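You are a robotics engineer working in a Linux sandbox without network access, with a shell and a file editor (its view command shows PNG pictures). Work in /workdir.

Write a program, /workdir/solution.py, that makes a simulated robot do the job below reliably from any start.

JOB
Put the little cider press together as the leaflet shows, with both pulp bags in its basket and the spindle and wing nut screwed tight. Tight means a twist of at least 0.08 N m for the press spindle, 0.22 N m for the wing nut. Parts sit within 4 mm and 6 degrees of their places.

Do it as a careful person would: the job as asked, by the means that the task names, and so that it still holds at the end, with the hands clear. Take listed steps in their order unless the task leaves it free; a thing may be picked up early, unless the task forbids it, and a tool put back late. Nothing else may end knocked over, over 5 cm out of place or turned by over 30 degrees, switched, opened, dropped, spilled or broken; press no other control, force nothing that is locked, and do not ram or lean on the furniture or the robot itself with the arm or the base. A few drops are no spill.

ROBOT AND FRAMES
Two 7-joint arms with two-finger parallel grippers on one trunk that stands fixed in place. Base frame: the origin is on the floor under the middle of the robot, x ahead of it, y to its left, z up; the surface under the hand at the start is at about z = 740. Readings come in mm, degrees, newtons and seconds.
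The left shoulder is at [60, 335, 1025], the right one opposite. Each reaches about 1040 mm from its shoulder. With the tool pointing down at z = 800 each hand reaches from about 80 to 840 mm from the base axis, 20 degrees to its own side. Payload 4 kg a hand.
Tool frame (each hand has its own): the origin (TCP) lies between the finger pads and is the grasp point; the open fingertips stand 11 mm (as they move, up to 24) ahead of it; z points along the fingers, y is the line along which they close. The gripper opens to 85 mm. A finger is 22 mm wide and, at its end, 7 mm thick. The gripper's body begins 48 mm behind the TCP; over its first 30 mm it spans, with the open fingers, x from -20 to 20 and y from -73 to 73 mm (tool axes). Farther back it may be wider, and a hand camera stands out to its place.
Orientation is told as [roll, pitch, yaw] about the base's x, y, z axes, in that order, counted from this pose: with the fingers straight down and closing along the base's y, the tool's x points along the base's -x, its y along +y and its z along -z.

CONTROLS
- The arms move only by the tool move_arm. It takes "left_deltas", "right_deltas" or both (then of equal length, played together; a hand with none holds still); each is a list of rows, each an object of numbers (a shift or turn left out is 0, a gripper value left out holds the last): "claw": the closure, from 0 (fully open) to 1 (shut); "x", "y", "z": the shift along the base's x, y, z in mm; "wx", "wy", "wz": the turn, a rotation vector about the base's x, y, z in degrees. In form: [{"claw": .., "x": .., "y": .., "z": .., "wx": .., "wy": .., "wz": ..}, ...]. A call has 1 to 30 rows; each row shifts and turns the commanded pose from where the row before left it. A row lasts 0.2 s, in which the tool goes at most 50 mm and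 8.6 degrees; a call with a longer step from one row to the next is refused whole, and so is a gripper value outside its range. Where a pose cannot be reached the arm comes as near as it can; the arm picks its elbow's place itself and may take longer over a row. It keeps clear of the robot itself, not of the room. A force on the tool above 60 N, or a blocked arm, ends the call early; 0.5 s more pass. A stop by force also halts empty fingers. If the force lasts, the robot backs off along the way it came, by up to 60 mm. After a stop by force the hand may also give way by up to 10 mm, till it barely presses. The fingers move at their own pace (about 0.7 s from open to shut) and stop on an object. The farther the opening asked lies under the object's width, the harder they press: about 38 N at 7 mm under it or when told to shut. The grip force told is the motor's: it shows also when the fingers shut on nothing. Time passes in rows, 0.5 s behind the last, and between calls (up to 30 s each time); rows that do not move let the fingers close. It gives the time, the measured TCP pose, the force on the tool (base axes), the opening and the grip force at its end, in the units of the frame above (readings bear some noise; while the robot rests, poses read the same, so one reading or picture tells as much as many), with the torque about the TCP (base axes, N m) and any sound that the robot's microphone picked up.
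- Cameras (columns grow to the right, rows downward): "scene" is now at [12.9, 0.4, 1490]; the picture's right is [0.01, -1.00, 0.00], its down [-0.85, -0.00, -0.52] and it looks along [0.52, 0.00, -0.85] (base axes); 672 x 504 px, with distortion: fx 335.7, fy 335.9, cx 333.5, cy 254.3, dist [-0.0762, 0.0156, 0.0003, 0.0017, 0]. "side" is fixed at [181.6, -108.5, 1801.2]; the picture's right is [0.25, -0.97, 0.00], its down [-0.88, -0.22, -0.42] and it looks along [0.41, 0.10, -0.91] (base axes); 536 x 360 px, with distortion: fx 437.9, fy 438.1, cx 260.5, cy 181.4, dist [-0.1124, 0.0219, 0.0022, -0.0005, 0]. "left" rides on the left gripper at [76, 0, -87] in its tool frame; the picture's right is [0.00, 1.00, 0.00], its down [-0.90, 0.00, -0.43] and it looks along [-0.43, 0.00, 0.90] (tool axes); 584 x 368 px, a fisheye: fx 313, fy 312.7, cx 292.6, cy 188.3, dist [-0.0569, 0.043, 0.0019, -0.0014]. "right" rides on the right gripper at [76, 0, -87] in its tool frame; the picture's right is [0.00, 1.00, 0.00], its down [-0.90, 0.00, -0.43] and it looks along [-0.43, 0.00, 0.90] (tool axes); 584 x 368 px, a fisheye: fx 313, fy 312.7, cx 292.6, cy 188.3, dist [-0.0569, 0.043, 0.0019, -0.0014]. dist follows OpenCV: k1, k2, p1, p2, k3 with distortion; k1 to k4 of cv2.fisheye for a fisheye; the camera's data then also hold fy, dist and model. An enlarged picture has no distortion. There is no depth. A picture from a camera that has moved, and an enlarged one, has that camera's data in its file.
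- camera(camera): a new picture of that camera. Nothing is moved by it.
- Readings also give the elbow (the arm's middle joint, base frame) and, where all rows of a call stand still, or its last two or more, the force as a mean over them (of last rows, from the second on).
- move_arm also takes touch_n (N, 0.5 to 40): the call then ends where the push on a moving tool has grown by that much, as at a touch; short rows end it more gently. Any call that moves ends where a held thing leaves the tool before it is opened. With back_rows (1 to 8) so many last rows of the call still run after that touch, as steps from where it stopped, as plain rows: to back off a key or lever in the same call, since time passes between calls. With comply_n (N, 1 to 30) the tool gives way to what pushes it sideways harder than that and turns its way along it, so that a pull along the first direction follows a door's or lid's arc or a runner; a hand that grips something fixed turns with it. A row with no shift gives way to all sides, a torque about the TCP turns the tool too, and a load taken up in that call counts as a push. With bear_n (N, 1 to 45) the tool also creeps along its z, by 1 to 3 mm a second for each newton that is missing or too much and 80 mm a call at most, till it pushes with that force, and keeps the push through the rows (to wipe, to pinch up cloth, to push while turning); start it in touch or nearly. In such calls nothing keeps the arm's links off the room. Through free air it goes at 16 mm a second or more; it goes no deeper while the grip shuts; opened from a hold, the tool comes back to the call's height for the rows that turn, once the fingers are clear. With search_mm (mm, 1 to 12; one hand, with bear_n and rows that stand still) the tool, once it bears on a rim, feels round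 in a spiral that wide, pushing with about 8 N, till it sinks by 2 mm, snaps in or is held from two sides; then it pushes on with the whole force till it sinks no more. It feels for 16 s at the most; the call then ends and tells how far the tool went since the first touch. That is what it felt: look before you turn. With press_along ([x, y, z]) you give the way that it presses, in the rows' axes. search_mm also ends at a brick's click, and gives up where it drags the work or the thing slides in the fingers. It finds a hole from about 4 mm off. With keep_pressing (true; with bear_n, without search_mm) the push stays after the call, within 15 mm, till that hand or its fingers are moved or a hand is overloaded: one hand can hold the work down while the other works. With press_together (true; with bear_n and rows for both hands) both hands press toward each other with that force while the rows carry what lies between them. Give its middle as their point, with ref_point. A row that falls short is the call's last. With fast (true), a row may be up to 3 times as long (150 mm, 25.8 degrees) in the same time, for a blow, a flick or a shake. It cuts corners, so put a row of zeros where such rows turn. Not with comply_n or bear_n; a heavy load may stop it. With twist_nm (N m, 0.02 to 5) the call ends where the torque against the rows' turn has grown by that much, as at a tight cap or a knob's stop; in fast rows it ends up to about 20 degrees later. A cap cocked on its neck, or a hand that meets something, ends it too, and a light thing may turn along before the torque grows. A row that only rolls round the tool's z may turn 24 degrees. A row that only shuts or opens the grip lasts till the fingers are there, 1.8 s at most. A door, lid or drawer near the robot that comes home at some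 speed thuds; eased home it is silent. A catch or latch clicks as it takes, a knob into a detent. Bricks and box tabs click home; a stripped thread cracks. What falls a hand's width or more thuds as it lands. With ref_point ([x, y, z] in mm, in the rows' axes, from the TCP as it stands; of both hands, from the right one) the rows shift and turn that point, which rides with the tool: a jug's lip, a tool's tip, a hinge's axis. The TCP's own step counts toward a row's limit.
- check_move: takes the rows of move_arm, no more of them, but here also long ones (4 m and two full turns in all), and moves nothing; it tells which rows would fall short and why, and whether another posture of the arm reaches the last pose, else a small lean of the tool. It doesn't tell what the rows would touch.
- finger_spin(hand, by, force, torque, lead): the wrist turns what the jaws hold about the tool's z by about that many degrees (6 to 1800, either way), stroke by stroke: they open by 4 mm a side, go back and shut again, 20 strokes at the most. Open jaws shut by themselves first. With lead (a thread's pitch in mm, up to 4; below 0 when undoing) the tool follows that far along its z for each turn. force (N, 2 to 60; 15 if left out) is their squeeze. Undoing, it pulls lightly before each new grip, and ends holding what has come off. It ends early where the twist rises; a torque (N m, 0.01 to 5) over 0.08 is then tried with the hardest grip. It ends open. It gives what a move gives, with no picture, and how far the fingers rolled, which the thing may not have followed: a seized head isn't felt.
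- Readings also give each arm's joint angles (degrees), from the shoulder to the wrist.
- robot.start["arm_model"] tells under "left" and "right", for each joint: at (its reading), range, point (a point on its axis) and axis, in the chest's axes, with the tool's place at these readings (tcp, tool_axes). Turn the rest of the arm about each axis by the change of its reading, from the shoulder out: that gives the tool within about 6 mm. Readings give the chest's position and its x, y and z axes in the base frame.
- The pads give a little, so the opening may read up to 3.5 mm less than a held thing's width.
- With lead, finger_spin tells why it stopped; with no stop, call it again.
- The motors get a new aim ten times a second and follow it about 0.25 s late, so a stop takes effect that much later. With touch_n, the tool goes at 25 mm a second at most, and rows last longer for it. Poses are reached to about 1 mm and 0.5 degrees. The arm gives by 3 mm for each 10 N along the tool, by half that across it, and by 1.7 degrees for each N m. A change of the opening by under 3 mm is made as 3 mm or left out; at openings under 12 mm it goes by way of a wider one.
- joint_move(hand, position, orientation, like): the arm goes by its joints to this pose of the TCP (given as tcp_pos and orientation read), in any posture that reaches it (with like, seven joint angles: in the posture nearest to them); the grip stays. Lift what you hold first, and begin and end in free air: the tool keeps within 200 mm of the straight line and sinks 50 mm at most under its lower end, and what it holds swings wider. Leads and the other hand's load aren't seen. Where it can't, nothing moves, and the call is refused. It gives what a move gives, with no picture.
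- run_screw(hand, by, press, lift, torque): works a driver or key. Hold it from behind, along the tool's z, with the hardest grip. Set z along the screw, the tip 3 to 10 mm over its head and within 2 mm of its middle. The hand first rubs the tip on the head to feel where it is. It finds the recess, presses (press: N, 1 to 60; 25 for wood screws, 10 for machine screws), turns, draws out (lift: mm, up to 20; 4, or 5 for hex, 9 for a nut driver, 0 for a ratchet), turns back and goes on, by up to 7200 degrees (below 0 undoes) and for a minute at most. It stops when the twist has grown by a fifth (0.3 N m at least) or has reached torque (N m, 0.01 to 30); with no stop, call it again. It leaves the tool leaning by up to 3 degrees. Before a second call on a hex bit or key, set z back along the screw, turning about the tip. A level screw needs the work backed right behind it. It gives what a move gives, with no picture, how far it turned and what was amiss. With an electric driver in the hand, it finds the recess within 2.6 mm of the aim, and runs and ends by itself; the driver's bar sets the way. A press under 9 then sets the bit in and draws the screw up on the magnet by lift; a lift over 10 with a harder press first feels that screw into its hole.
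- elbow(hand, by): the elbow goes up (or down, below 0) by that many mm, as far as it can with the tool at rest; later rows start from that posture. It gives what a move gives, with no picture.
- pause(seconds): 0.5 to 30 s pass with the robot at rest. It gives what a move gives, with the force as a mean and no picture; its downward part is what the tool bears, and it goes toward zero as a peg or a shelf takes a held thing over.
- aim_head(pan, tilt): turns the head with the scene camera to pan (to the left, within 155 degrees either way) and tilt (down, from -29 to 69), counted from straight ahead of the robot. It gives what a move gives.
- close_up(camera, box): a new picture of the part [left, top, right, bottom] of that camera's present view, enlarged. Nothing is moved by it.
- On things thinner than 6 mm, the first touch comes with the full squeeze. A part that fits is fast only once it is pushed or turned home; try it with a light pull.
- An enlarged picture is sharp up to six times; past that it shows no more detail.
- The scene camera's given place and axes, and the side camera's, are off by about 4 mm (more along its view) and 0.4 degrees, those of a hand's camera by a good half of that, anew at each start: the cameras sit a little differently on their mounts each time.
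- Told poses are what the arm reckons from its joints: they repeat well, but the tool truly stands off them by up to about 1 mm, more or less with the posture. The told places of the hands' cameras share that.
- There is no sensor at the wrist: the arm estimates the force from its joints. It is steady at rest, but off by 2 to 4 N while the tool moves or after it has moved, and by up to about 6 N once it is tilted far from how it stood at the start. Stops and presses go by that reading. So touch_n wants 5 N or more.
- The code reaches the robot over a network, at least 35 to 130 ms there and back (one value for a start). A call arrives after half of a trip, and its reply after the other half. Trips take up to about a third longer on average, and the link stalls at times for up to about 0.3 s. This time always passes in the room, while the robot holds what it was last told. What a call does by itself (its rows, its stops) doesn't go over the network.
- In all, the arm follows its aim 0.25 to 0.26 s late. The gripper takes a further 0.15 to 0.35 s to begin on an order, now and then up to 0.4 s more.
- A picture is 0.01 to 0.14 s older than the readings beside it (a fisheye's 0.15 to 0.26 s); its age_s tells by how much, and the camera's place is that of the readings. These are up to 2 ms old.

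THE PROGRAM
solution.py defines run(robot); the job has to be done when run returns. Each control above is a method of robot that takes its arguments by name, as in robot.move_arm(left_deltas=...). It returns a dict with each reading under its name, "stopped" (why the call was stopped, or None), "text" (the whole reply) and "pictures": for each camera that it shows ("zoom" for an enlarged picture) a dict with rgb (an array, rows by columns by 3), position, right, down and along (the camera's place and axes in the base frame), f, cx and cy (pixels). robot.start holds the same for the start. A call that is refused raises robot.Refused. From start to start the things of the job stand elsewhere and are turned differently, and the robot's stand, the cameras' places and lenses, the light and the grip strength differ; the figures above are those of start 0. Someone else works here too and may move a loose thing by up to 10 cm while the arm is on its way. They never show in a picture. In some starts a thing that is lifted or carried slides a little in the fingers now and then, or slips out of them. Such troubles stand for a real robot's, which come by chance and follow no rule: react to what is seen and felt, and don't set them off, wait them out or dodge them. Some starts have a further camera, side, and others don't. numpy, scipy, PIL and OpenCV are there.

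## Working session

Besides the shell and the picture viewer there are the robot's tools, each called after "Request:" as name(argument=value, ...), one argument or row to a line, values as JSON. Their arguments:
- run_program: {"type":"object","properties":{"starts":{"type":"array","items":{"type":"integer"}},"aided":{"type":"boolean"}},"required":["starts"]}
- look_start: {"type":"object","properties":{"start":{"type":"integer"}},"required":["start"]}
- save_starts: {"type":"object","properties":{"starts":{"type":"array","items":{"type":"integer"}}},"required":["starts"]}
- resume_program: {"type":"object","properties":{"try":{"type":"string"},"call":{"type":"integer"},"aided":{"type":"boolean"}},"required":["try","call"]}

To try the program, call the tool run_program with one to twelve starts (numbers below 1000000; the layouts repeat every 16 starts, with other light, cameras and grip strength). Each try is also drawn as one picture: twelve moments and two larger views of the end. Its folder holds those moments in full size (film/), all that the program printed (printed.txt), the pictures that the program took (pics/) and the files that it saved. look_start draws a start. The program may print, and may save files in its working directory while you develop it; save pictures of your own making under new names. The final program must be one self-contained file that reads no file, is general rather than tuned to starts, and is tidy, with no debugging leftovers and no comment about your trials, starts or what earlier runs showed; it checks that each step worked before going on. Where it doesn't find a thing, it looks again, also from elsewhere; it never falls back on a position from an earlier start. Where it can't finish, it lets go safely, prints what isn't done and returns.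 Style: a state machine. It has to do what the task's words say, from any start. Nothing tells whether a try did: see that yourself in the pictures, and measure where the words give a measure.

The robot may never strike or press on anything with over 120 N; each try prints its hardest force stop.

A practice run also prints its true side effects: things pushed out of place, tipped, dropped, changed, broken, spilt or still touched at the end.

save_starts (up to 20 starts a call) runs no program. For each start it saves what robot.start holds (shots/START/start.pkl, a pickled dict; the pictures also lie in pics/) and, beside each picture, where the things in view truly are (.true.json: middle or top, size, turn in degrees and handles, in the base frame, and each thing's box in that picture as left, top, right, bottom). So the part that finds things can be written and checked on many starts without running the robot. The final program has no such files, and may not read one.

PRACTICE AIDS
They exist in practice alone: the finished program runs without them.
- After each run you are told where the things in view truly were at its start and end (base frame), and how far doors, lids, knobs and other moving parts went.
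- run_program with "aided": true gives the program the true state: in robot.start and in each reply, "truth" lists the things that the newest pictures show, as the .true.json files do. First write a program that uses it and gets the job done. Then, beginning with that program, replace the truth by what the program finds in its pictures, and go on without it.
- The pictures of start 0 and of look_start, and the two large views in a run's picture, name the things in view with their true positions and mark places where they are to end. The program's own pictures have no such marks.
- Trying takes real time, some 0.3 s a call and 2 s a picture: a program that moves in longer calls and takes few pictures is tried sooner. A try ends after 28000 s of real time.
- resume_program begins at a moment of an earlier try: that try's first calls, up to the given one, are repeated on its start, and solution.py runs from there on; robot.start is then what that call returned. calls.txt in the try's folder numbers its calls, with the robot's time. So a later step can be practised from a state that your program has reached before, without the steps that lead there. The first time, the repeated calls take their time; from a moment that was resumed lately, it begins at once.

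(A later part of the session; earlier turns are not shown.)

```bash
cd /workdir; cat src/a_geom.py src/b_vision.py
```

```text
"""Puts the little cider press together as its leaflet shows.

Lengths are in mm, angles in degrees, forces in N. Places are in the robot's base frame.
"""
import copy
import enum
import functools
from dataclasses import dataclass

import cv2
import numpy as np
from scipy.optimize import least_squares
from scipy.spatial.transform import Rotation

# ---------------------------------------------------------------- geometry

UP = np.array([0.0, 0.0, 1.0])


def vec(*values):
    return np.array(values, float)


def norm(v):
    return float(np.linalg.norm(v))


def unit(v):
    v = np.asarray(v, float)
    return v / np.maximum(np.linalg.norm(v, axis=-1, keepdims=True), 1e-9)


def turn(rotation_vector):
    return Rotation.from_rotvec(rotation_vector, degrees=True).as_matrix()


def turn_vector(matrix):
    return Rotation.from_matrix(matrix).as_rotvec(degrees=True)


def turn_z(angle):
    c, s = np.cos(np.radians(angle)), np.sin(np.radians(angle))
    return np.array([[c, -s, 0], [s, c, 0], [0, 0, 1]])


def heading(angle):
    return turn_z(angle)[:, 0]


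def bearing(v):
    return float(np.degrees(np.arctan2(v[1], v[0])))


def wrap(angle, period=360):
    return (angle + period / 2) % period - period / 2


def angle_between(a, b):
    return float(np.degrees(np.arccos(np.clip(unit(a) @ unit(b), -1, 1))))


def flat(v):
    return vec(v[0], v[1], 0)


def swing(a, b):
    """The shortest rotation, as a vector, that takes direction a to direction b."""
    return unit(np.cross(a, b)) * angle_between(a, b)


def ramp(x, zero_at, one_at):
    return np.clip((x - zero_at) / (one_at - zero_at), 0, 1)


class Pose:
    """A rigid frame: origin p and axes R."""

    def __init__(self, p=(0, 0, 0), R=np.eye(3)):
        self.p, self.R = np.array(p, float), np.array(R, float)

    @staticmethod
    def at(x=0, y=0, z=0, yaw=0):
        return Pose((x, y, z), turn_z(yaw))

    def __mul__(self, other):
        return Pose(self(other.p), self.R @ other.R)

    def __call__(self, points):
        return np.asarray(points, float) @ self.R.T + self.p

    def inverse(self):
        return Pose(-self.p @ self.R, self.R.T)

    def shifted(self, by):
        return Pose(self.p + by, self.R)

    def nudged(self, step):
        """Shifted by step[:3] and turned about its origin by step[3:], both in its own axes."""
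        return self * Pose(step[:3], turn(step[3:]))

    def turned_about(self, point, rotation_vector):
        rotation = turn(rotation_vector)
        return Pose(point + rotation @ (self.p - point), rotation @ self.R)

    @property
    def yaw(self):
        return bearing(turn(swing(self.R[:, 2], UP)) @ self.R[:, 0])

    @property
    def tilt(self):
        return angle_between(self.R[:, 2], UP)


def rectangle(x0, x1, y0, y1):
    return np.array([[x0, y0], [x1, y0], [x1, y1], [x0, y1]], float)


def arc(radius, start, end, count):
    a = np.radians(np.linspace(start, end, count))
    return radius * np.c_[np.cos(a), np.sin(a)]


def circle(radius, count=48):
    return arc(radius, 0, 360, count + 1)[:-1]


def turned(outline, angle):
    return outline @ turn_z(angle)[:2, :2].T


class Prism:
    """A convex outline drawn out from z0 to z1; a hole or a bare line hides nothing."""

    def __init__(self, outline, z0, z1, step=3.0, hole=False, solid=True, foot=True):
        self.outline, self.z0, self.z1 = np.array(outline, float), z0, z1
        self.solid, self.foot, self.step = solid and not hole, foot and not hole, step
        sides = np.roll(self.outline, -1, 0) - self.outline
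        lengths = np.linalg.norm(sides, axis=1)
        self.normals = unit(sides[:, ::-1] * [1, -1]) * (-1 if hole else 1)
        ends = np.cumsum(lengths)
        along = np.arange(step / 2, ends[-1], step)
        self.side = np.searchsorted(ends, along)
        share = 1 - (ends[self.side] - along) / lengths[self.side]
        self.rim = self.outline[self.side] + sides[self.side] * share[:, None]
        self.planes = np.vstack([np.c_[self.normals, np.zeros(len(sides)), (self.normals * self.outline).sum(1)],
                                 [0, 0, 1, z1], [0, 0, -1, -z0]])
        self.corners = np.vstack([np.c_[self.outline, np.full(len(sides), z)] for z in (z0, z1)])

    def contour(self, eye):
        """Rows of point, tangent and outward direction along the outline that the eye sees."""
        faces = ((eye[:2] - self.outline) * self.normals).sum(1) > 0
        rows = []
        for z, up in [(self.z1, 1)] + [(self.z0, -1)] * self.foot:
            use = faces[self.side] != (up * (eye[2] - z) > 0)
            n, one = self.normals[self.side[use]], np.ones(use.sum())
            rows.append(np.c_[self.rim[use], z * one, -n[:, 1], n[:, 0], 0 * one, n, up * one])
        if self.foot:
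            z = np.arange(self.z0 + self.step, self.z1 - self.step / 2, self.step)
            for i in np.flatnonzero(faces != np.roll(faces, 1)):
                row = np.tile(np.r_[self.outline[i], 0, UP, self.normals[i] + self.normals[i - 1], 0], (len(z), 1))
                row[:, 2] = z
                rows.append(row)
        return np.vstack(rows)

    def hides(self, points, eye, margin=-0.4):
        depth = points @ self.planes[:, :3].T - self.planes[:, 3] - margin
        rate = (eye - points) @ self.planes[:, :3].T
        t = -depth / np.where(np.abs(rate) < 1e-9, 1e-9, rate)
        return np.where(rate < 0, t, 0).max(1).clip(0) < np.where(rate >= 0, t, 1).min(1).clip(None, 1)

    def distance(self, points):
        """Roughly how far the points lie outside."""
        depth = points @ self.planes[:, :3].T - self.planes[:, 3]
        return np.hypot(depth[:, :-2].max(1).clip(0), depth[:, -2:].max(1).clip(0))


def skin(prisms, step):
    """Points on the surface of the prisms, about a step apart."""
    points = []
    for prism in prisms:
        rim = Prism(prism.outline, 0, 1, step).rim
        rim = np.vstack([rim, prism.outline]) if len(prism.outline) < 8 else rim
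        low, high = prism.outline.min(0), prism.outline.max(0)
        cap = np.mgrid[low[0] + step:high[0]:step, low[1] + step:high[1]:step].reshape(2, -1).T
        cap = cap[prism.distance(np.c_[cap, np.full(len(cap), prism.z0)]) == 0]
        levels = np.linspace(prism.z0, prism.z1, 2 + int((prism.z1 - prism.z0) / step))
        points += [np.c_[rim, np.full(len(rim), z)] for z in levels]
        points += [np.c_[cap, np.full(len(cap), z)] for z in (prism.z0, prism.z1)]
    return np.vstack(points)


def around(point, radius, rise=0.0):
    """Points that span a drum about a point."""
    ring = np.c_[circle(radius, 8), np.zeros(8)] + point
    return np.vstack([ring, ring + UP * rise])


def hidden(bodies, points, eye, margin=-0.4):
    """Which points lie behind one of the bodies, each a pair of prisms and pose."""
    mask = np.zeros(len(points), bool)
    for prisms, pose in bodies:
        back = pose.inverse()
        local, local_eye = back(points), back(eye)
        for prism in prisms:
            if prism.solid:
                mask |= prism.hides(local, local_eye, margin)
    return mask


def contour(prisms, pose, eye):
    """The visible outline of a shape in its own frame: points, tangents, outward directions."""
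    local_eye = pose.inverse()(eye)
    rows = np.vstack([prism.contour(local_eye) for prism in prisms])
    rows = rows[~hidden([(prisms, Pose())], rows[:, :3], local_eye)]
    return rows[:, :3], rows[:, 3:6], rows[:, 6:]


# ---------------------------------------------------------------- pictures

NO_MOUNT_ERROR = np.zeros(6)


class View:
    """A picture with its camera. The frame's axes are the picture's right, down and depth."""

    def __init__(self, picture, mount=NO_MOUNT_ERROR, screens=()):
        axes = np.array([picture["right"], picture["down"], picture["along"]], float).T
        self.told = Pose(picture["position"], Rotation.from_matrix(axes).as_matrix())
        self.frame = self.told.nudged(mount)
        self.focal = vec(picture["f"], picture.get("fy", picture["f"]))
        self.middle = vec(picture["cx"], picture["cy"])
        self.model, self.dist = picture.get("model"), picture.get("dist")
        self.rgb = np.asarray(picture["rgb"])
        self.size = vec(self.rgb.shape[1], self.rgb.shape[0])
        self.screens = list(screens)
        self.cache = {}

    @property
    def eye(self):
        return self.frame.p

    def project(self, points, frame=None):
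        frame = frame or self.frame
        local = (np.asarray(points, float) - frame.p) @ frame.R
        xy = local[..., :2] / np.maximum(local[..., 2:], 1e-3)
        r = np.linalg.norm(xy, axis=-1, keepdims=True) + 1e-9
        if self.model == "fisheye":
            a = np.arctan(r)
            xy = xy / r * a * (1 + sum(k * a ** (2 * i + 2) for i, k in enumerate(self.dist)))
        elif self.model:
            k1, k2, p1, p2, k3 = self.dist
            x, y, r = xy[..., :1], xy[..., 1:], r.clip(0, 1.8)
            xy = xy * (1 + k1 * r ** 2 + k2 * r ** 4 + k3 * r ** 6) + np.concatenate(
                [2 * p1 * x * y + p2 * (r * r + 2 * x * x), p1 * (r * r + 2 * y * y) + 2 * p2 * x * y], -1)
        return xy * self.focal + self.middle

    def on_level(self, pixels, z):
        """Where the rays of an enlarged picture's pixels meet the height z."""
        xy = (np.asarray(pixels, float) - self.middle) / self.focal
        rays = np.concatenate([xy, np.ones_like(xy[..., :1])], -1) @ self.frame.R.T
        return self.eye + rays * ((z - self.eye[2]) / rays[..., 2:])

    def pixels_per_mm(self, point):
        return self.focal[0] / max((point - self.eye) @ self.frame.R[:, 2], 1)

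    def inside(self, pixels, margin=2):
        return ((pixels >= margin) & (pixels <= self.size - 1 - margin)).all(-1)

    def shows(self, points):
        return self.inside(self.project(points)) & ~hidden(self.screens, points, self.eye, 1.5)

    def tones(self):
        """Lightness, warmth and redness, on a scale that shade and exposure only shift."""
        if "tones" not in self.cache:
            smooth = cv2.GaussianBlur(self.rgb.astype(np.float32), (0, 0), 1.0)
            r, g, b = np.moveaxis(np.log(smooth + 12), 2, 0)
            self.cache["tones"] = np.dstack([0.4 * r + 0.45 * g + 0.15 * b, r - b, r - g])
        return self.cache["tones"]

    def colours(self):
        """The three tones, counted from those of the grey table."""
        if "colours" not in self.cache:
            tones = self.tones()[::4, ::4].reshape(-1, 3)
            tones = tones[tones[:, 0] > np.percentile(tones[:, 0], 85) - 0.7]
            grey = tones[tones[:, 1] < np.percentile(tones[:, 1], 15) + 0.1]
            self.cache["colours"] = np.moveaxis(self.tones() - np.median(grey, 0), 2, 0)
        return self.cache["colours"]

    def reduced(self, factor):
        """The same enlarged picture with fewer pixels."""
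        view = copy.copy(self)
        view.rgb = cv2.resize(self.rgb, None, fx=factor, fy=factor, interpolation=cv2.INTER_AREA)
        view.focal, view.middle = self.focal * factor, (self.middle + 0.5) * factor - 0.5
        view.size, view.cache = vec(*view.rgb.shape[1::-1]), {}
        return view

    def silhouette(self, prisms, pose, corner=(0, 0), size=None):
        """The pixels that a shape covers, in the whole picture or in a part of it."""
        mask = np.zeros(np.array(self.size if size is None else size, int)[::-1], np.uint8)
        for prism in prisms:
            pixels = (self.project(pose(prism.corners)) - corner).clip(-9000, 9000)
            cv2.fillConvexPoly(mask, cv2.convexHull(np.round(pixels * 8).astype(np.int32)), 1, shift=3)
        return mask


def sample(image, pixels):
    """The image's values at an array of pixels whose last axis holds column and row."""
    points = pixels.reshape(-1, 2).astype(np.float32)
    padded = np.zeros((-(-max(len(points), 1) // 1024) * 1024, 2), np.float32)
    padded[:len(points)] = points
    values = cv2.remap(image, padded.reshape(-1, 1024, 2), None, cv2.INTER_LINEAR, borderMode=cv2.BORDER_REPLICATE)
    return values.reshape(len(padded), -1)[:len(points)].reshape(pixels.shape[:-1] + image.shape[2:])


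def edge_normals(view, pose, points, tangents, outward):
    """The pixels of outline points and the directions out of the shape there."""
    pixels = view.project(pose(points))
    normals = unit((view.project(pose(points + tangents)) - pixels)[:, ::-1] * [1, -1])
    side = ((view.project(pose(points + 0.5 * outward)) - pixels) * normals).sum(1)
    return pixels, normals * np.where(side < 0, -1, 1)[:, None]


def edge_strength(slope, contrast):
    """How much a change of tones on the way out of a shape looks like its edge."""
    if contrast is None:
        return np.linalg.norm(slope * vec(1, 1.3, 1.3), axis=-1)
    return (-slope @ contrast).clip(0)


class Edges:
    """The edges that a view shows near the outline of a shape, within reach mm."""

    def __init__(self, view, prisms, pose, reach, contrast=None, floor=0.012):
        points, tangents, outward = contour(prisms, pose, view.eye)
        self.count = len(points)
        use = view.shows(pose(points))
        points, tangents, outward = points[use], tangents[use], outward[use]
        self.view, self.in_view = view, len(points)
        self.scale = view.pixels_per_mm(pose(points.mean(0)) if len(points) else pose.p)
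        pixels, normals = edge_normals(view, pose, points, tangents, outward)
        span = max(reach * self.scale, 2.0)
        offsets = np.arange(-np.ceil(span) - 1, np.ceil(span) + 1.1, 0.5)
        lines = pixels[:, None] + normals[:, None] * offsets[:, None]
        beside = normals[:, None, ::-1] * [1, -1]
        profile = sum(sample(view.tones(), lines + k * beside) for k in (-3, -1.5, 0, 1.5, 3)) / 5
        strength = edge_strength(np.gradient(profile, 0.5, axis=1), contrast)
        before, here, after = strength[:, :-2], strength[:, 1:-1], strength[:, 2:]
        peaks = (here >= before) & (here > after) & (here > floor)
        best = (peaks * np.sqrt(here) * np.exp(-0.7 * (offsets[1:-1] / span) ** 2)).argmax(1)
        rows = np.arange(len(points))
        a, b, c, found = before[rows, best], here[rows, best], after[rows, best], peaks[rows, best]
        shift = offsets[best + 1] + 0.25 * (a - c) / np.minimum(a - 2 * b + c, -1e-9)
        self.points, self.normals = points[found], normals[found]
        self.pixels = (pixels + normals * shift[:, None])[found]
        self.weights = np.sqrt(np.minimum(b[found] / (4 * floor), 1))

    def misses(self, pose, frame=None):
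        """How far the shape's outline lies beside the edges, in mm."""
        return ((self.view.project(pose(self.points), frame) - self.pixels) * self.normals).sum(1) / self.scale


def solve(misses, spreads, softness):
    """The step that makes the misses small. A spread is how far that part of the step may well go."""
    spreads = np.asarray(spreads, float)
    free = np.flatnonzero(spreads > 0)

    def whole(x):
        step = np.zeros(len(spreads))
        step[free] = x
        return step

    def cost(x):
        m = misses(whole(x)) / softness
        return np.r_[np.sign(m) * np.sqrt(np.log1p(m * m)), x / spreads[free]]

    return whole(least_squares(cost, np.zeros(len(free)), diff_step=None, x_scale=spreads[free], max_nfev=12).x)


ON_LEVEL = (20, 20, 0, 0, 0, 20)


def fit(views, prisms, pose, spreads=ON_LEVEL, reaches=(5, 3, 1.5, 0.8), contrast=None, pivot=None):
    """Lays a shape's outline on the edges in the views. Gives the pose and the share of it that is met.

    The spreads count in the pivot's frame, which is level and lies at the shape's origin unless given.
    """
    pivot = pivot or Pose(pose.p)
    local = pivot.inverse() * pose
    for reach in reaches:
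        found = [Edges(view, prisms, pose, reach, contrast) for view in views]
        if sum(len(edges.points) for edges in found) < 8:
            return pose, 0.0
        step = solve(lambda s: np.concatenate([e.misses(pivot.nudged(s) * local) * e.weights for e in found]),
                     spreads, reach / 3)
        pose = pivot.nudged(step) * local
    met = sum((e.weights * (np.abs(e.misses(pose)) < max(0.7, 1.3 / e.scale))).sum() for e in found)
    return pose, float(met / max(sum(e.in_view for e in found), 0.25 * sum(e.count for e in found)))


def best(fits):
    return max(fits, key=lambda result: result[1])


def mosaic(tiles):
    """One picture from enlarged pictures that a resting camera took."""
    f = min(tile["f"] for tile in tiles)
    scaled = [cv2.resize(np.asarray(t["rgb"]), None, fx=f / t["f"], fy=f / t["f"], interpolation=cv2.INTER_AREA)
              for t in tiles]
    corners = np.array([np.round(0.5 - (vec(t["cx"], t["cy"]) + 0.5) * f / t["f"]) for t in tiles], int)
    low = corners.min(0)
    width, height = (corners + [image.shape[1::-1] for image in scaled]).max(0) - low
    rgb = np.zeros((height, width, 3), np.uint8)
    for (x, y), image in zip(corners - low, scaled):
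        rgb[y:y + image.shape[0], x:x + image.shape[1]] = image
    return dict(tiles[0], rgb=rgb, f=f, fy=f, cx=-low[0], cy=-low[1])
```

```bash
cd /workdir; cat src/c_parts.py src/d_arm.py
```

```text
# ---------------------------------------------------------------- the parts, each in its own frame with z = 0 at its foot

TOOL_DOWN = np.diag([-1.0, 1.0, -1.0])
SOCKET_RADIUS = 55.3
SOCKET_BEARINGS = [22.5 + 45 * k for k in range(8)]
PAN_FLOOR, PAN_TOP, HOOP_TOP, SPINDLE_TOP = 36.0, 54.0, 157.0, 204.5
SPINDLE_LENGTH = 182.0
ALL_ROUND = tuple(range(0, 360, 30))
RED = vec(1, 0, 0.5)


def fingertip(opening):
    """How far the fingertips stand ahead of the TCP."""
    return float(np.interp(opening, [12, 25, 42, 64, 85], [24, 23.6, 22, 17.7, 11]))


@dataclass(frozen=True)
class Grip:
    """Where the fingertips meet a part, the hand's yaw there, and the part's width between the pads."""
    tip: tuple
    yaw: float
    width: float
    gap: float = 8.0

    @property
    def opening(self):
        return self.width + 2 * self.gap

    def tool(self, lean=0.0):
        """The tool in the part's frame, leaning about the line along which it closes."""
        axes = turn_z(self.yaw) @ turn([0, lean, 0]) @ TOOL_DOWN
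        return Pose(self.tip + UP * 11 * abs(np.sin(np.radians(lean))) - axes[:, 2] * fingertip(self.width), axes)


def both_ways(tip, yaw, width, gap=8.0):
    return [Grip(tip, yaw + half_turn, width, gap) for half_turn in (0, 180)]


class Kind:
    """A sort of thing.

    shape is its outline and bulk the room it takes; paint tells how much a colour is like its own; it looks the
    same after a turn by period (0: it is round); grips serve to put it into the press, spare grips only to move it.
    """

    def __init__(self, name, shape, paint, period, bulk=None, grips=(), spare_grips=(), leans=(0,), lift=15.0,
                 rest=Pose()):
        self.name, self.shape, self.paint, self.period, self.rest = name, shape, paint, period, rest
        self.grips, self.spare_grips, self.leans, self.lift = list(grips), list(spare_grips), leans, lift
        self.bulk = bulk or [prism for prism in shape if prism.solid]
        self.corners = np.vstack([prism.corners for prism in self.bulk])
        self.middle = (self.corners.min(0) + self.corners.max(0)) / 2
        self.radius = float(np.linalg.norm(self.corners - self.middle, axis=1).max())
        self.skin = skin(self.bulk, 7)

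    @property
    def turns(self):
        return tuple(range(0, 360, self.period)) if self.period else ALL_ROUND


def red_paint(light, warm, red):
    return ramp(red - 0.5 * warm, 0.12, 0.28)


def wood_paint(light, warm, red):
    return ramp(warm, 0.2, 0.4) * ramp(red - 0.5 * warm, 0.08, 0.02)


def pale_paint(light, warm, red):
    return ramp(warm, 0.08, 0.2) * ramp(warm, 0.85, 0.65) * ramp(red - 0.5 * warm, 0.02, -0.03)


def walnut_paint(light, warm, red):
    return ramp(warm, 0.1, 0.22) * ramp(red - 0.5 * warm, -0.05, -0.01) * ramp(red - 0.5 * warm, 0.25, 0.15)


def brass_paint(light, warm, red):
    return ramp(warm, 0.35, 0.7) * ramp(red - 0.5 * warm, -0.02, -0.1)


def iron_paint(light, warm, red):
    return ramp(light, -0.35, -0.65) * ramp(warm, 0.3, 0.15)


def paper_paint(light, warm, red):
    return ramp(light, 0.1, 0.3) * ramp(warm, 0.2, 0.1)


SOCKETS = [Prism(turned(wall, angle), PAN_FLOOR, PAN_TOP, 2.5, foot=False) for angle in SOCKET_BEARINGS for wall in (
    rectangle(60.7, 64.0, -20.2, 20.2), rectangle(46.6, 49.9, -17.2, 17.2),
    rectangle(49.9, 60.7, 17.6, 20.2), rectangle(49.9, 60.7, -20.2, -17.6))]
RIM = [Prism(circle(94, 96), 28, 52, 4, solid=False)]
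SPOUT = Prism(rectangle(-17, 17, -118, -93), 30, 46)
RACK_SLOTS = [Pose.at(x, y, 6) for x in (27.5, -27.5) for y in (-75, -25, 25, 75)]
IN_HOLDER = Pose.at(z=4)

PAN = Kind("pan", RIM + [SPOUT], red_paint, 360, bulk=[Prism(circle(94, 24), 24, PAN_TOP), SPOUT])
LEAFLET = Kind("leaflet", [Prism([[0, 0], [170, 0], [158, 278]], -210, 210, 6)], paper_paint, 360,
               rest=Pose(R=turn([90, 0, 0])))
RACK = Kind("rack", [Prism(rectangle(-50, 50, -105, 105), 0, 26, 4)], wood_paint, 180)
FULL_RACK = Kind("rack", RACK.shape + [Prism(rectangle(-5, 5, -17, 17) + slot.p[:2], 26, 123) for slot in RACK_SLOTS],
                 wood_paint, 180)
HOLDER = Kind("spindle holder", [Prism(rectangle(-22, 22, -22, 22), 0, 40)], wood_paint, 90)
STAVE = Kind("stave", [Prism(rectangle(-5, 5, -17, 17), 0, 116, 2), Prism(rectangle(-3, 3, -17, 17), 0, 118, 2)],
             wood_paint, 180, grips=both_ways((0, 0, 88), 90, 10, 7), lift=28)
HOOP = Kind("hoop", [Prism(circle(67.5, 72), 0, 18.5, 4, solid=False), Prism(circle(53.5, 72), 15, 18.5, 4, hole=True)],
            iron_paint, 0,
            bulk=[Prism(turned(np.vstack([arc(67.5, -10, 10, 3), arc(53.5, 10, -10, 2)]), angle), 0, 18.5)
                  for angle in range(0, 360, 20)],
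            grips=[grip for angle in ALL_ROUND
                   for grip in both_ways((*(60.5 * heading(angle))[:2], 7.5), angle + 90, 13.5)])
SPINDLE = Kind("spindle", [Prism(circle(7, 24), 13.5, SPINDLE_LENGTH - 2, 2), Prism(circle(5, 24), 3, SPINDLE_LENGTH, 2)],
               None, 0, grips=[Grip((0, 0, SPINDLE_LENGTH - 32), angle, 14, 10) for angle in ALL_ROUND], lift=42)
BAG = Kind("pulp bag", [Prism(np.vstack([arc(43.6, -69.6, 69.6, 13) - [26.5, 0], [[-17, 34.5], [-17, -34.5]]]), 4, 101.7)],
           pale_paint, 360,
           bulk=[Prism(np.vstack([arc(44.5, -70, 70, 9) - [26.8, 0], [[-17.7, 35], [-17.7, -35]]]), 0, 104)],
           grips=both_ways((-1, -23, 90), 90, 33, 10), spare_grips=both_ways((0, 0, 78), 90, 35, 12),
           leans=(0, 6, -6, 12, -12))
BOARD = Kind("board", [Prism(arc(47.6, -88.8, 88.8, 25), 0, 12), Prism(rectangle(15.5, 45.5, -6, 6), 12, 27, 2)],
             pale_paint, 360, grips=both_ways((31, 0, 14), 0, 12), leans=(0, 6, -6, 12, -12))
BLOCK = Kind("block", [Prism(rectangle(-28, 28, -11, 11), 0, 24, 2)], walnut_paint, 180,
             grips=both_ways((0, 0, 9), 90, 56, 7), spare_grips=both_ways((0, 0, 6), 0, 22, 10),
             leans=(0, 6, -6, 12, -12))
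WASHER = Kind("washer", [Prism(circle(28), 0, 8, 2.5, solid=False), Prism(circle(7.5, 24), 4, 7, 2, hole=True)], None, 0,
              bulk=[Prism(circle(28, 16), 0, 8)], grips=[Grip((0, 0, 1.8), angle, 56) for angle in ALL_ROUND])
NUT = Kind("wing nut", [Prism(circle(16, 36), 0, 24, 2), Prism(circle(7.2, 24), 12, 24, 2, hole=True)] + [
    Prism(turned(rectangle(inner, outer, -4.2, 4.2), angle), low, high, 2) for angle in (0, 180)
    for inner, outer, low, high in ((15, 27, 4, 27), (27, 39, 8, 32), (39, 50, 14, 34.5))],
    brass_paint, 180, grips=both_ways((0, 0, 6), 0, 32, 9))


@dataclass(eq=False)
class Seat:
    """A part's place in the pan's frame.

    The part waits at hover above it, which it nears from the side if aside is given, and is let go at release.
    """
    kind: Kind
    pose: Pose
    hover: float
    release: float = 0.0
    aside: tuple = (0, 0, 0)


def leaflet_steps():
    """The seats in the leaflet's order; those of one step may be filled in any order."""
    return [
        [Seat(STAVE, Pose.at(yaw=angle) * Pose.at(SOCKET_RADIUS, 0, PAN_FLOOR), 22) for angle in SOCKET_BEARINGS],
        [Seat(HOOP, Pose.at(z=HOOP_TOP - 18.5), 22, release=8)],
        [Seat(SPINDLE, Pose.at(z=SPINDLE_TOP - SPINDLE_LENGTH), 22, release=11)],
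        [Seat(BAG, Pose.at(27 * s, 0, PAN_FLOOR, 90 - 90 * s), 126, release=32.5, aside=(16 * s, 0, 0)) for s in (1, -1)],
        [Seat(BOARD, Pose.at(0.6 * s, 0, 140, 90 - 90 * s), 22, aside=(16 * s, 0, 0)) for s in (1, -1)],
        [Seat(BLOCK, Pose.at(0, 21.5 * s, 152), 20, aside=(0, 16 * s, 0)) for s in (1, -1)],
        [Seat(WASHER, Pose.at(z=176), 33)],
        [Seat(NUT, Pose.at(z=184), 25, release=17)]]


@dataclass(eq=False)
class Thing:
    kind: Kind
    pose: Pose

    @property
    def middle(self):
        return self.pose(self.kind.middle)

    @property
    def corners(self):
        return self.pose(self.kind.corners)

    @property
    def body(self):
        return self.kind.bulk, self.pose

# ---------------------------------------------------------------- the arms

CAMERA = Pose((75.6, 0, -86.5), np.array([[0, 1, 0], [-0.9027, 0, -0.4302], [-0.4302, 0, 0.9027]]).T)
WRIST_TO_TCP = 309.5
UPPER_ARM, FOREARM = 420.8, 314.4
LONGEST_REACH = 724.0
FULLY_OPEN = 85.0


class Trouble(Exception):
    """A step did not go as planned."""


class Lost(Trouble):
    """The held part has left the fingers."""


def finger_prisms(opening):
    """Fingers and palm in the tool's frame."""
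    inner, tip = opening / 2, fingertip(opening)
    pieces = [(11, inner, inner + 8, tip - 20, tip), (11, inner, inner + 11, tip - 38, tip - 20),
              (15, inner + 1, inner + 25, tip - 52, tip - 35), (19, 0.5 * inner + 6, 50 + 0.5 * inner, -80, tip - 52)]
    return [Prism(rectangle(-x, x, *sorted((s * y0, s * y1))), z0, z1, 10) for s in (1, -1)
            for x, y0, y1, z0, z1 in pieces] + [Prism(rectangle(-20, 20, -35, 35), -80, -48, 10)]


class Stance:
    """A place of the tool: its TCP, its yaw counted through whole turns, and its lean as a level rotation vector."""

    def __init__(self, p, yaw, lean=(0, 0, 0)):
        self.p, self.yaw, self.lean = np.array(p, float), float(yaw), np.array(lean, float)

    @staticmethod
    def of(pose, near_yaw):
        lean = swing(-UP, pose.R[:, 2])
        yaw = bearing(turn(-lean) @ -pose.R[:, 0])
        return Stance(pose.p, near_yaw + wrap(yaw - near_yaw), lean)

    @property
    def pose(self):
        return Pose(self.p, turn(self.lean) @ turn_z(self.yaw) @ TOOL_DOWN)

    def shifted(self, by):
        return Stance(self.p + by, self.yaw, self.lean)

    def at_height(self, z):
        return self.shifted(UP * (z - self.p[2]))

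    def angle_to(self, other):
        return float(np.hypot(other.yaw - self.yaw, norm(other.lean - self.lean)))

    def toward(self, other, share):
        return Stance(self.p + (other.p - self.p) * share, self.yaw + (other.yaw - self.yaw) * share,
                      self.lean + (other.lean - self.lean) * share)

    def steps(self, other, length, angle):
        count = max(1, int(np.ceil(max(norm(other.p - self.p) / length, self.angle_to(other) / angle))))
        return [self.toward(other, (i + 1) / count) for i in range(count)]


def row_between(a, b):
    step = np.r_[b.p - a.p, turn_vector(b.pose.R @ a.pose.R.T)]
    return dict(zip(("x", "y", "z", "wx", "wy", "wz"), map(float, step)))


class Link:
    """The robot with its latest readings."""

    def __init__(self, robot):
        self.robot, self.readings = robot, dict(robot.start)

    def call(self, name, **arguments):
        try:
            reply = getattr(self.robot, name)(**arguments)
        except self.robot.Refused as refusal:
            raise Trouble(f"{name} was refused: {refusal}") from refusal
        self.readings.update(reply)
        return reply

    def enlarge(self, camera, whole, points):
        """An enlarged picture that holds the points; whole is the camera's present view."""
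        pixels = whole.project(points)
        low, high = pixels.min(0).clip(0, whole.size - 30), pixels.max(0).clip(30, whole.size)
        box = np.r_[np.floor(low), np.ceil(np.maximum(high, low + 30))]
        return self.call("close_up", camera=camera, box=[int(b) for b in box])["pictures"]["zoom"]


class Arm:
    def __init__(self, link, name):
        self.link, self.name, self.side = link, name, 1 if name == "left" else -1
        self.shoulder = vec(60, 335 * self.side, 1025)
        self.lens = link.robot.start["pictures"][name]
        self.mount = np.zeros(6)
        self.bias = np.zeros(3)
        self.load = None
        self.goal = self.stance

    def reading(self, name):
        return np.array(self.link.readings[f"{self.name}_{name}"], float)

    @property
    def opening(self):
        return float(self.reading("opening"))

    @property
    def pose(self):
        """The tool's measured pose, as the latest picture's camera data would tell it."""
        axes = Rotation.from_euler("xyz", self.reading("orientation"), degrees=True).as_matrix()
        return Pose(self.reading("tcp_pos") + self.bias, axes @ TOOL_DOWN)

    @property
    def stance(self):
        pose = self.pose
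        forearm = bearing(self.wrist(pose) - self.reading("elbow"))
        return Stance.of(pose, forearm + self.side * (180 - self.reading("joint angles")[6]))

    @staticmethod
    def wrist(pose):
        return pose.p - WRIST_TO_TCP * pose.R[:, 2]

    def roll(self, stance):
        """How far the hand is rolled from the stop of its last joint."""
        return self.side * (stance.yaw - bearing(self.wrist(stance.pose) - self.shoulder))

    def stance_for(self, pose):
        return Stance.of(pose, bearing(self.wrist(pose) - self.shoulder) + 175 * self.side)

    def reaches(self, stance, spare=0.0):
        pose = stance.pose
        span = self.wrist(pose) - self.shoulder
        length = norm(span)
        if not 260 < length < LONGEST_REACH - spare or not 8 < self.roll(stance) < 338:
            return False
        bend = np.degrees(np.arccos((length ** 2 + FOREARM ** 2 - UPPER_ARM ** 2) / (2 * length * FOREARM)))
        forearm = turn(unit(np.cross(UP, span)) * bend) @ span
        return angle_between(forearm, pose.R[:, 2]) < 112

    def play(self, rows, **options):
        """Sends rows. Gives whether they all ran."""
        for first in range(0, len(rows), 30):
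            reply = self.link.call("move_arm", **{f"{self.name}_deltas": rows[first:first + 30]}, **options)
            if reply["stopped"] or options.get("bear_n"):
                self.goal = self.stance
            self.check_load()
            if reply["stopped"]:
                return False
        return True

    def check_load(self):
        if self.load and self.opening < self.load.width - 4.5:
            raise Lost(f"the {self.load.kind.name} has left the fingers")

    def rows(self, path, pace):
        rows, here = [], self.goal
        for stance in path:
            for step in here.steps(stance, pace, 8.0):
                rows.append(row_between(here, step))
                here = step
        self.goal = here
        return rows

    def move(self, *path, pace=35.0, opening=None):
        """Goes through free air along the stances."""
        measured = self.stance
        if norm(measured.p - self.goal.p) > 1.5 or measured.angle_to(self.goal) > 0.7:
            self.goal = measured
        rows = self.rows(path, pace) + [{"x": 0.0}]
        if opening is not None:
            rows[0]["claw"] = self.closure(opening)
        if not self.play(rows):
            raise Trouble(f"the {self.name} arm was stopped: {self.link.readings['stopped']}")
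        if norm(self.pose.p - self.goal.p) > 15 or self.stance.angle_to(self.goal) > 5:
            self.goal = self.stance
            raise Trouble(f"the {self.name} arm fell short")

    def settle(self, stance, within=0.4):
        """Goes to a nearby stance and takes out what the play in the joints leaves."""
        for _ in range(4):
            measured = self.stance
            off = norm(measured.p - stance.p)
            if off < within and measured.angle_to(stance) < 0.35:
                break
            self.goal = measured
            self.play(self.rows([measured.toward(stance, 1 if off > 1.5 else 0.65)], 15) + [{"x": 0.0}])
        self.goal = stance

    def feel(self, stance, force=8.0, pace=4.0):
        """Goes slowly toward a stance. Gives whether it got there without a touch."""
        return self.play(self.rows([stance], pace), touch_n=force)

    def bear(self, force, rows=3, **options):
        self.play([{"x": 0.0}] * rows, bear_n=force, **options)

    @staticmethod
    def closure(opening):
        return float(np.interp(opening, [0, 12.4, 25.2, 42.4, 64.3, 85.2], [1, 0.85, 0.7, 0.5, 0.25, 0]))

    def set_opening(self, opening):
        self.play([{"claw": self.closure(opening)}])

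    def look(self, points, screens=()):
        """An enlarged picture of the points from the hand's camera."""
        frame = self.pose * CAMERA
        whole = View(dict(self.lens, position=frame.p, right=frame.R[:, 0], down=frame.R[:, 1], along=frame.R[:, 2]))
        view = View(self.link.enlarge(self.name, whole, points), self.mount, screens)
        view.tool = view.told * CAMERA.inverse()
        view.screens.append((finger_prisms(self.opening), view.tool))
        shift = view.tool.p - self.pose.p
        self.bias, self.goal = self.bias + shift, self.goal.shifted(shift)
        return view

    def facing(self, point, distance, yaw, tilt=0.0, aside=0.0):
        """The stance in which the camera looks at a point; a tilt makes it look more steeply down."""
        stance = Stance((0, 0, 0), yaw, tilt * heading(yaw + 90))
        frame = stance.pose * CAMERA
        return stance.shifted(point - frame(vec(aside, 0, distance)))
```

```bash
cd /workdir; cat src/e_search.py dev/t6.py dev/dbg.py dev/res.py dev/vis.py
```

```text
# ---------------------------------------------------------------- finding things

WORK_AREA = rectangle(240, 960, -640, 640)
SURE = 1.0


def within(outline, point, margin=0.0):
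    return cv2.pointPolygonTest(outline.astype(np.float32), (float(point[0]), float(point[1])), True) >= margin


def gap_to(things, points):
    """How near the points come to any of the things, up to 60 mm."""
    gaps = np.full(len(points), 60.0)
    for thing in things:
        close = np.flatnonzero(((points - thing.middle) ** 2).sum(1) < (thing.kind.radius + 60) ** 2)
        local = thing.pose.inverse()(points[close])
        beyond = np.maximum(thing.kind.corners.min(0) - local, local - thing.kind.corners.max(0)).max(1) > 40
        close, local = close[~beyond], local[~beyond]
        for prism in thing.kind.bulk if len(close) else ():
            gaps[close] = np.minimum(gaps[close], prism.distance(local))
    return gaps


class Search:
    """Looks in an enlarged picture for things that stand on a level, beside things that are known."""

    def __init__(self, view, level, known=()):
        self.view, self.level, self.known = view, level, list(known)
        scale = view.pixels_per_mm(view.on_level(view.size / 2, level))
        self.small = view.reduced(min(1.0, 1.1 / scale))
        self.scale = scale * self.small.focal[0] / view.focal[0]
        self.covered = np.zeros(self.small.rgb.shape[:2], np.uint8)
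        for prisms, pose in view.screens + [thing.body for thing in known]:
            self.covered |= self.small.silhouette(prisms, pose)

    def take(self, thing):
        self.known.append(thing)
        self.covered |= self.small.silhouette(*thing.body)

    def standing(self, kind, rest, middle, yaw):
        pose = Pose.at(yaw=yaw) * rest
        return pose.shifted(flat(middle - pose(kind.middle)) + UP * self.level)

    def paint(self, kind):
        margin = cv2.dilate(self.covered, np.ones((3, 3))) > 0
        return np.where(margin, 0, kind.paint(*self.small.colours())).astype(np.float32)

    def patches(self, kind, rest, paint):
        """The middles and sizes of the patches that have the kind's colour."""
        mask = cv2.morphologyEx((paint > 0.5).astype(np.uint8), cv2.MORPH_OPEN, np.ones((3, 3)))
        boxes = cv2.connectedComponentsWithStats(mask)[2][1:]
        for x, y, width, height, area in sorted(boxes, key=lambda box: -box[4])[:30]:
            middle = self.small.on_level((x + width / 2, y + height / 2), self.level + rest(kind.middle)[2])
            whole = self.small.silhouette(kind.bulk, self.standing(kind, rest, middle, 0)).sum()
            if within(WORK_AREA, middle, -60) and area > 0.15 * whole:
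                yield middle, max(width, height) / self.scale / 2

    def matches(self, kind, rest, paint, middle, reach, yaws):
        """For each yaw, where near the middle the silhouette covers the colour best, and how well."""
        anchor = self.small.project(middle)
        half, slack = int(kind.radius * self.scale * 1.4) + 8, int(reach * self.scale) + 1
        corner = np.round(anchor).astype(int) - half
        window = np.float32([[1, 0, slack - corner[0]], [0, 1, slack - corner[1]]]), (2 * (half + slack),) * 2
        colour = cv2.warpAffine(paint, *window)
        hopeful = cv2.warpAffine(paint + 0.4 * self.covered.astype(np.float32), *window, borderValue=0.4)
        for yaw in yaws:
            pose = self.standing(kind, rest, middle, yaw)
            inside = self.small.silhouette(kind.bulk, pose, corner, (2 * half, 2 * half))
            ring = cv2.dilate(inside, np.ones((11, 11))) - cv2.dilate(inside, np.ones((3, 3)))
            scores = sum(weight * cv2.matchTemplate(image, mask.astype(np.float32), cv2.TM_CCORR) / max(mask.sum(), 1)
                         for weight, image, mask in ((1, hopeful, inside), (-0.8, colour, ring)))
            _, score, _, place = cv2.minMaxLoc(scores)
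            yield pose.shifted(self.small.on_level(anchor + place - slack, middle[2]) - middle), score

    def dark_spots(self, height):
        """Where small dark spots lie on grey ground."""
        light, warm, _ = self.small.colours()
        dark = cv2.GaussianBlur(light, (0, 0), 12 * self.scale) - cv2.GaussianBlur(light, (0, 0), 2.5 * self.scale)
        dark[(self.covered > 0) | (cv2.GaussianBlur(warm, (0, 0), 4 * self.scale) > 0.15)] = 0
        rows, columns = np.nonzero((dark == cv2.dilate(dark, np.ones((21, 21)))) & (dark > 0.1))
        order = np.argsort(-dark[rows, columns])
        points = self.small.on_level(np.c_[columns, rows][order], self.level + height)
        return [point for point in points if within(WORK_AREA, point)][:30]

    def guesses(self, kind, rest, near, yaws):
        if kind.paint is None:
            points = self.dark_spots(kind.middle[2])
            points = points if near is None else [near] + [p for p in points if norm(p - near) < 40]
            return [(self.standing(kind, rest, point, 0), 0.45) for point in points]
        paint, guesses = self.paint(kind), []
        for middle, reach in self.patches(kind, rest, paint) if near is None else [(near, 22)]:
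            guesses += sorted(self.matches(kind, rest, paint, middle, reach, yaws), key=lambda g: -g[1])[:4]
        return [guess for guess in sorted(guesses, key=lambda g: -g[1])[:8] if guess[1] > 0.3]

    def find(self, kind, near=None, yaws=None, rest=None):
        """The best sighting of a kind and its score, which is about 2 for a flawless one."""
        rest = rest or kind.rest
        yaws = np.arange(0, max(kind.period, 1), 12) if yaws is None else yaws
        view = copy.copy(self.view)
        view.screens = view.screens + [thing.body for thing in self.known]
        reaches = (5, 3, 2) if self.small.size[0] > 0.7 * view.size[0] else (5, 3, 1.5, 0.8)
        sightings = [(None, 0.0)]
        for guess, score in self.guesses(kind, rest, near, yaws):
            pose, share = fit([view], kind.shape, guess, (6, 6, 0, 0, 0, 8 * bool(kind.period)), reaches)
            thing = Thing(kind, pose)
            if within(WORK_AREA, thing.middle) and (gap_to(self.known, pose(kind.skin)) == 0).mean() < 0.12:
                sightings.append((thing, score + share))
        return best(sightings)

    def claim(self, kind, least=SURE, **options):
        """Finds one more thing of a kind, which then counts as known."""
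        thing, score = self.find(kind, **options)
        if score < least:
            return None
        self.take(thing)
        return thing
exec(open('/workdir/dev/vis.py').read())
import time
for f in sorted(glob.glob('/workdir/runs/022_start*/mosaic.pkl')):
    s=int(f.split('start')[1].split('/')[0]); v=View(load(f)); t0=time.time(); S=Search(v,740.); T=truth(s); out=[]; im=v.rgb[:,:,::-1].copy()
    for kind,n,key in ((PAN,1,'pan'),(FULL_RACK,1,0),(LEAFLET,1,0),(BAG,2,'bag'),(HOLDER,1,0),(HOOP,1,'hoop'),(BOARD,2,'board'),(BLOCK,2,'block'),(NUT,1,0),(WASHER,1,0)):
        for i in range(n):
            th,sc=S.find(kind,yaws=range(-24,25,6) if kind is LEAFLET else None)
            e=''
            if th and key:
                p=min([p for k,p in T if k==key],key=lambda p:norm(p.p-th.pose.p)); d=norm(p.p-th.pose.p); a=wrap(p.yaw-th.pose.yaw,kind.period or 1e-3)
                e='' if d<12 and abs(a)<5 else '!(%.0f,%.0f)'%(d,a)
            out.append('%s %.2f%s'%(kind.name[:3],sc,e))
            if sc>.85: S.take(th); draw(v,kind.shape,th.pose,im)
        th,sc=S.find(kind,yaws=range(-24,25,6) if kind is LEAFLET else None); out[-1]+='/%.1f'%sc
    print(s,'%.0fs'%(time.time()-t0),' '.join(out)); cv2.imwrite('/tmp/s%d.png'%s,im[:,200:1380])

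import pickle as _pk
def ps(p): return '(%.1f %.1f %.1f yaw %.1f tilt %.1f)'%(*p.p,p.yaw,p.tilt)
def rnd(x,n=1): return np.round(np.array(x,float),n).tolist()
def draw(view,prisms,pose,im=None,col=(0,255,0)):
    if im is None: im=view.rgb[:,:,::-1].copy()
    P,_,_=contour(prisms,pose,view.eye); P=pose(P); P=P[view.shows(P)]
    for u in view.project(P): cv2.circle(im,tuple(np.round(u*16).astype(int)),12,col,-1,cv2.LINE_AA,4)
    return im
def keep(name,view,*bodies):
    im=view.rgb[:,:,::-1].copy()
    for (pr,po),c in zip(bodies,[(0,255,0),(255,255,0),(255,0,255),(0,255,255)]*9): draw(view,pr,po,im,c)
    cv2.imwrite(name+'.png',im)
    d=dict(view.__dict__); d['cache']={}
    def enc(x):
        if isinstance(x,Pose): return ('P',x.p,x.R)
        if isinstance(x,Prism): return ('Q',x.__dict__)
        if isinstance(x,(list,tuple)): return [enc(y) for y in x]
        return x
    _pk.dump(({k:enc(v) for k,v in d.items()},enc(bodies)),open(name+'.vw','wb'))
def tr(link,name,near):
    t=[t for t in link.readings.get('truth',[]) if name in t['name']]
    if not t: return None
    t=min(t,key=lambda t:np.linalg.norm(np.array(t['centre'])-near)); return t['centre'],t['yaw'],t['tilt']
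def extra(link): return [l for l in link.readings['text'].split('\n') if not l.startswith(('left_','right_','chest','head','t:','left joints','right joints'))]
def watchdog(cpu_seconds=60):
    """Ends a practice run whose program computes that long without calling the robot."""
    import threading,time,os,sys,traceback
    main=threading.get_ident(); state={'t':time.process_time()}
    def loop():
        while True:
            time.sleep(5)
            if time.process_time()-state['t']>cpu_seconds:
                print('WATCHDOG',''.join(traceback.format_stack(sys._current_frames()[main])),flush=True)
                import ctypes; ctypes.pythonapi.PyThreadState_SetAsyncExc(ctypes.c_ulong(main),ctypes.py_object(SystemExit)); time.sleep(10); os._exit(3)
    threading.Thread(target=loop,daemon=True).start()
    inner=Link.call
    def call(self,name,**a):
        state['t']=time.process_time()
        return inner(self,name,**a)
    Link.call=call
class Ld:
    def __init__(s,w): s.width=w; s.kind=s; s.name='x'
def begin(robot):
    watchdog()
    st=dict(robot.start); st.update(robot.pause(seconds=0.5)); pics={}
    for c in ('left','right'): pics.update(robot.camera(camera=c)['pictures'])
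    st['pictures']=pics
    class RB:
        start=st; Refused=robot.Refused
        def __getattr__(s,n): return getattr(robot,n)
    link=Link(RB()); L=Arm(link,'left'); R=Arm(link,'right'); L.mount=vec(2.13,.5,-5.3,0,-.15,-.31); R.mount=vec(.55,.91,6.8,-.24,.08,.4)
    return link,L,R
def say(A,tag): print(tag,'t',A.link.readings['t'],rnd(A.pose.p),'yaw',round(A.stance.yaw,1),rnd(A.stance.lean),'F',rnd(A.reading('wrist_force')),'T',rnd(A.reading('wrist_torque'),2),'open',A.opening,A.reading('finger_force'),A.link.readings['stopped'],[e for e in extra(A.link) if e and not e.startswith('truth')][:4])
import sys,pickle,glob
for f in sorted(glob.glob('/workdir/src/[a-e]_*.py')): exec(compile(open(f).read(),f,'exec'))
def load(f): return pickle.load(open(f,'rb'))
def draw(view,prisms,pose,im=None,col=(0,255,0),sc=1):
    if im is None: im=cv2.resize(view.rgb[:,:,::-1],None,fx=sc,fy=sc,interpolation=cv2.INTER_CUBIC).copy()
    P,_,_=contour(prisms,pose,view.eye); P=pose(P); P=P[view.shows(P)]
    for u in view.project(P): cv2.circle(im,tuple(np.round(((u+.5)*sc-.5)*16).astype(int)),14,col,-1,cv2.LINE_AA,4)
    return im
def ps(p): return '(%.1f %.1f %.1f yaw %.1f tilt %.1f)'%(*p.p,p.yaw,p.tilt)
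def ortho(v,pose,z,half,sc,gain=1.,grid=10):
    n=int(2*half*sc); g=(np.arange(n)+.5)/sc-half; u,w=np.meshgrid(g,-g)
    im=sample(v.rgb,v.project(pose(np.dstack([u,w,np.full_like(u,z)]))))[:,:,::-1]
    im=np.clip(im*float(gain),0,255).astype(np.uint8).copy()
    if grid:
        for x in np.arange(-int(half//grid)*grid,half,grid):
            for y in np.arange(-int(half//grid)*grid,half,grid): cv2.circle(im,(int((x+half)*sc),int((half-y)*sc)),1 if (x and y) else 2,(0,255,0),-1)
    return im
def tri(obs):
    A=np.zeros((3,3));b=np.zeros(3)
    for v,uv in obs:
        d=unit(v.on_level(uv,v.eye[2]-100)-v.eye); M=np.eye(3)-np.outer(d,d); A+=M;b+=M@v.eye
    return np.round(np.linalg.solve(A,b),1)
def loadvw(f):
    d,bodies=pickle.load(open(f,'rb'))
    def dec(x):
        if isinstance(x,tuple) and len(x)==3 and isinstance(x[0],str) and x[0]=='P': return Pose(x[1],x[2])
        if isinstance(x,tuple) and len(x)==2 and isinstance(x[0],str) and x[0]=='Q':
            q=Prism.__new__(Prism); q.__dict__.update(x[1]); return q
        if isinstance(x,list): return [dec(y) for y in x]
        return x
    v=View.__new__(View); v.__dict__.update({k:dec(x) for k,x in d.items()})
    return v,dec(bodies)
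def rnd(x,n=1): return np.round(np.array(x,float),n).tolist()
import json
def truth(s):
    out=[]
    for t in json.load(open(f'/workdir/shots/{s%16}/pics/000_scene.true.json'))['things']:
        n=[k for k in ('pan','stave','hoop','bag','board','block') if k in t['name']][0]
        p=Pose.at(t['centre'][0],t['centre'][1],t['foot_top_z'][0],t['yaw']+(90 if n=='stave' else 0))
        if n=='pan': p=p*Pose.at(0,12)
        if n=='board': p=p*Pose.at(-24)
        out.append((n,p))
    return out
```

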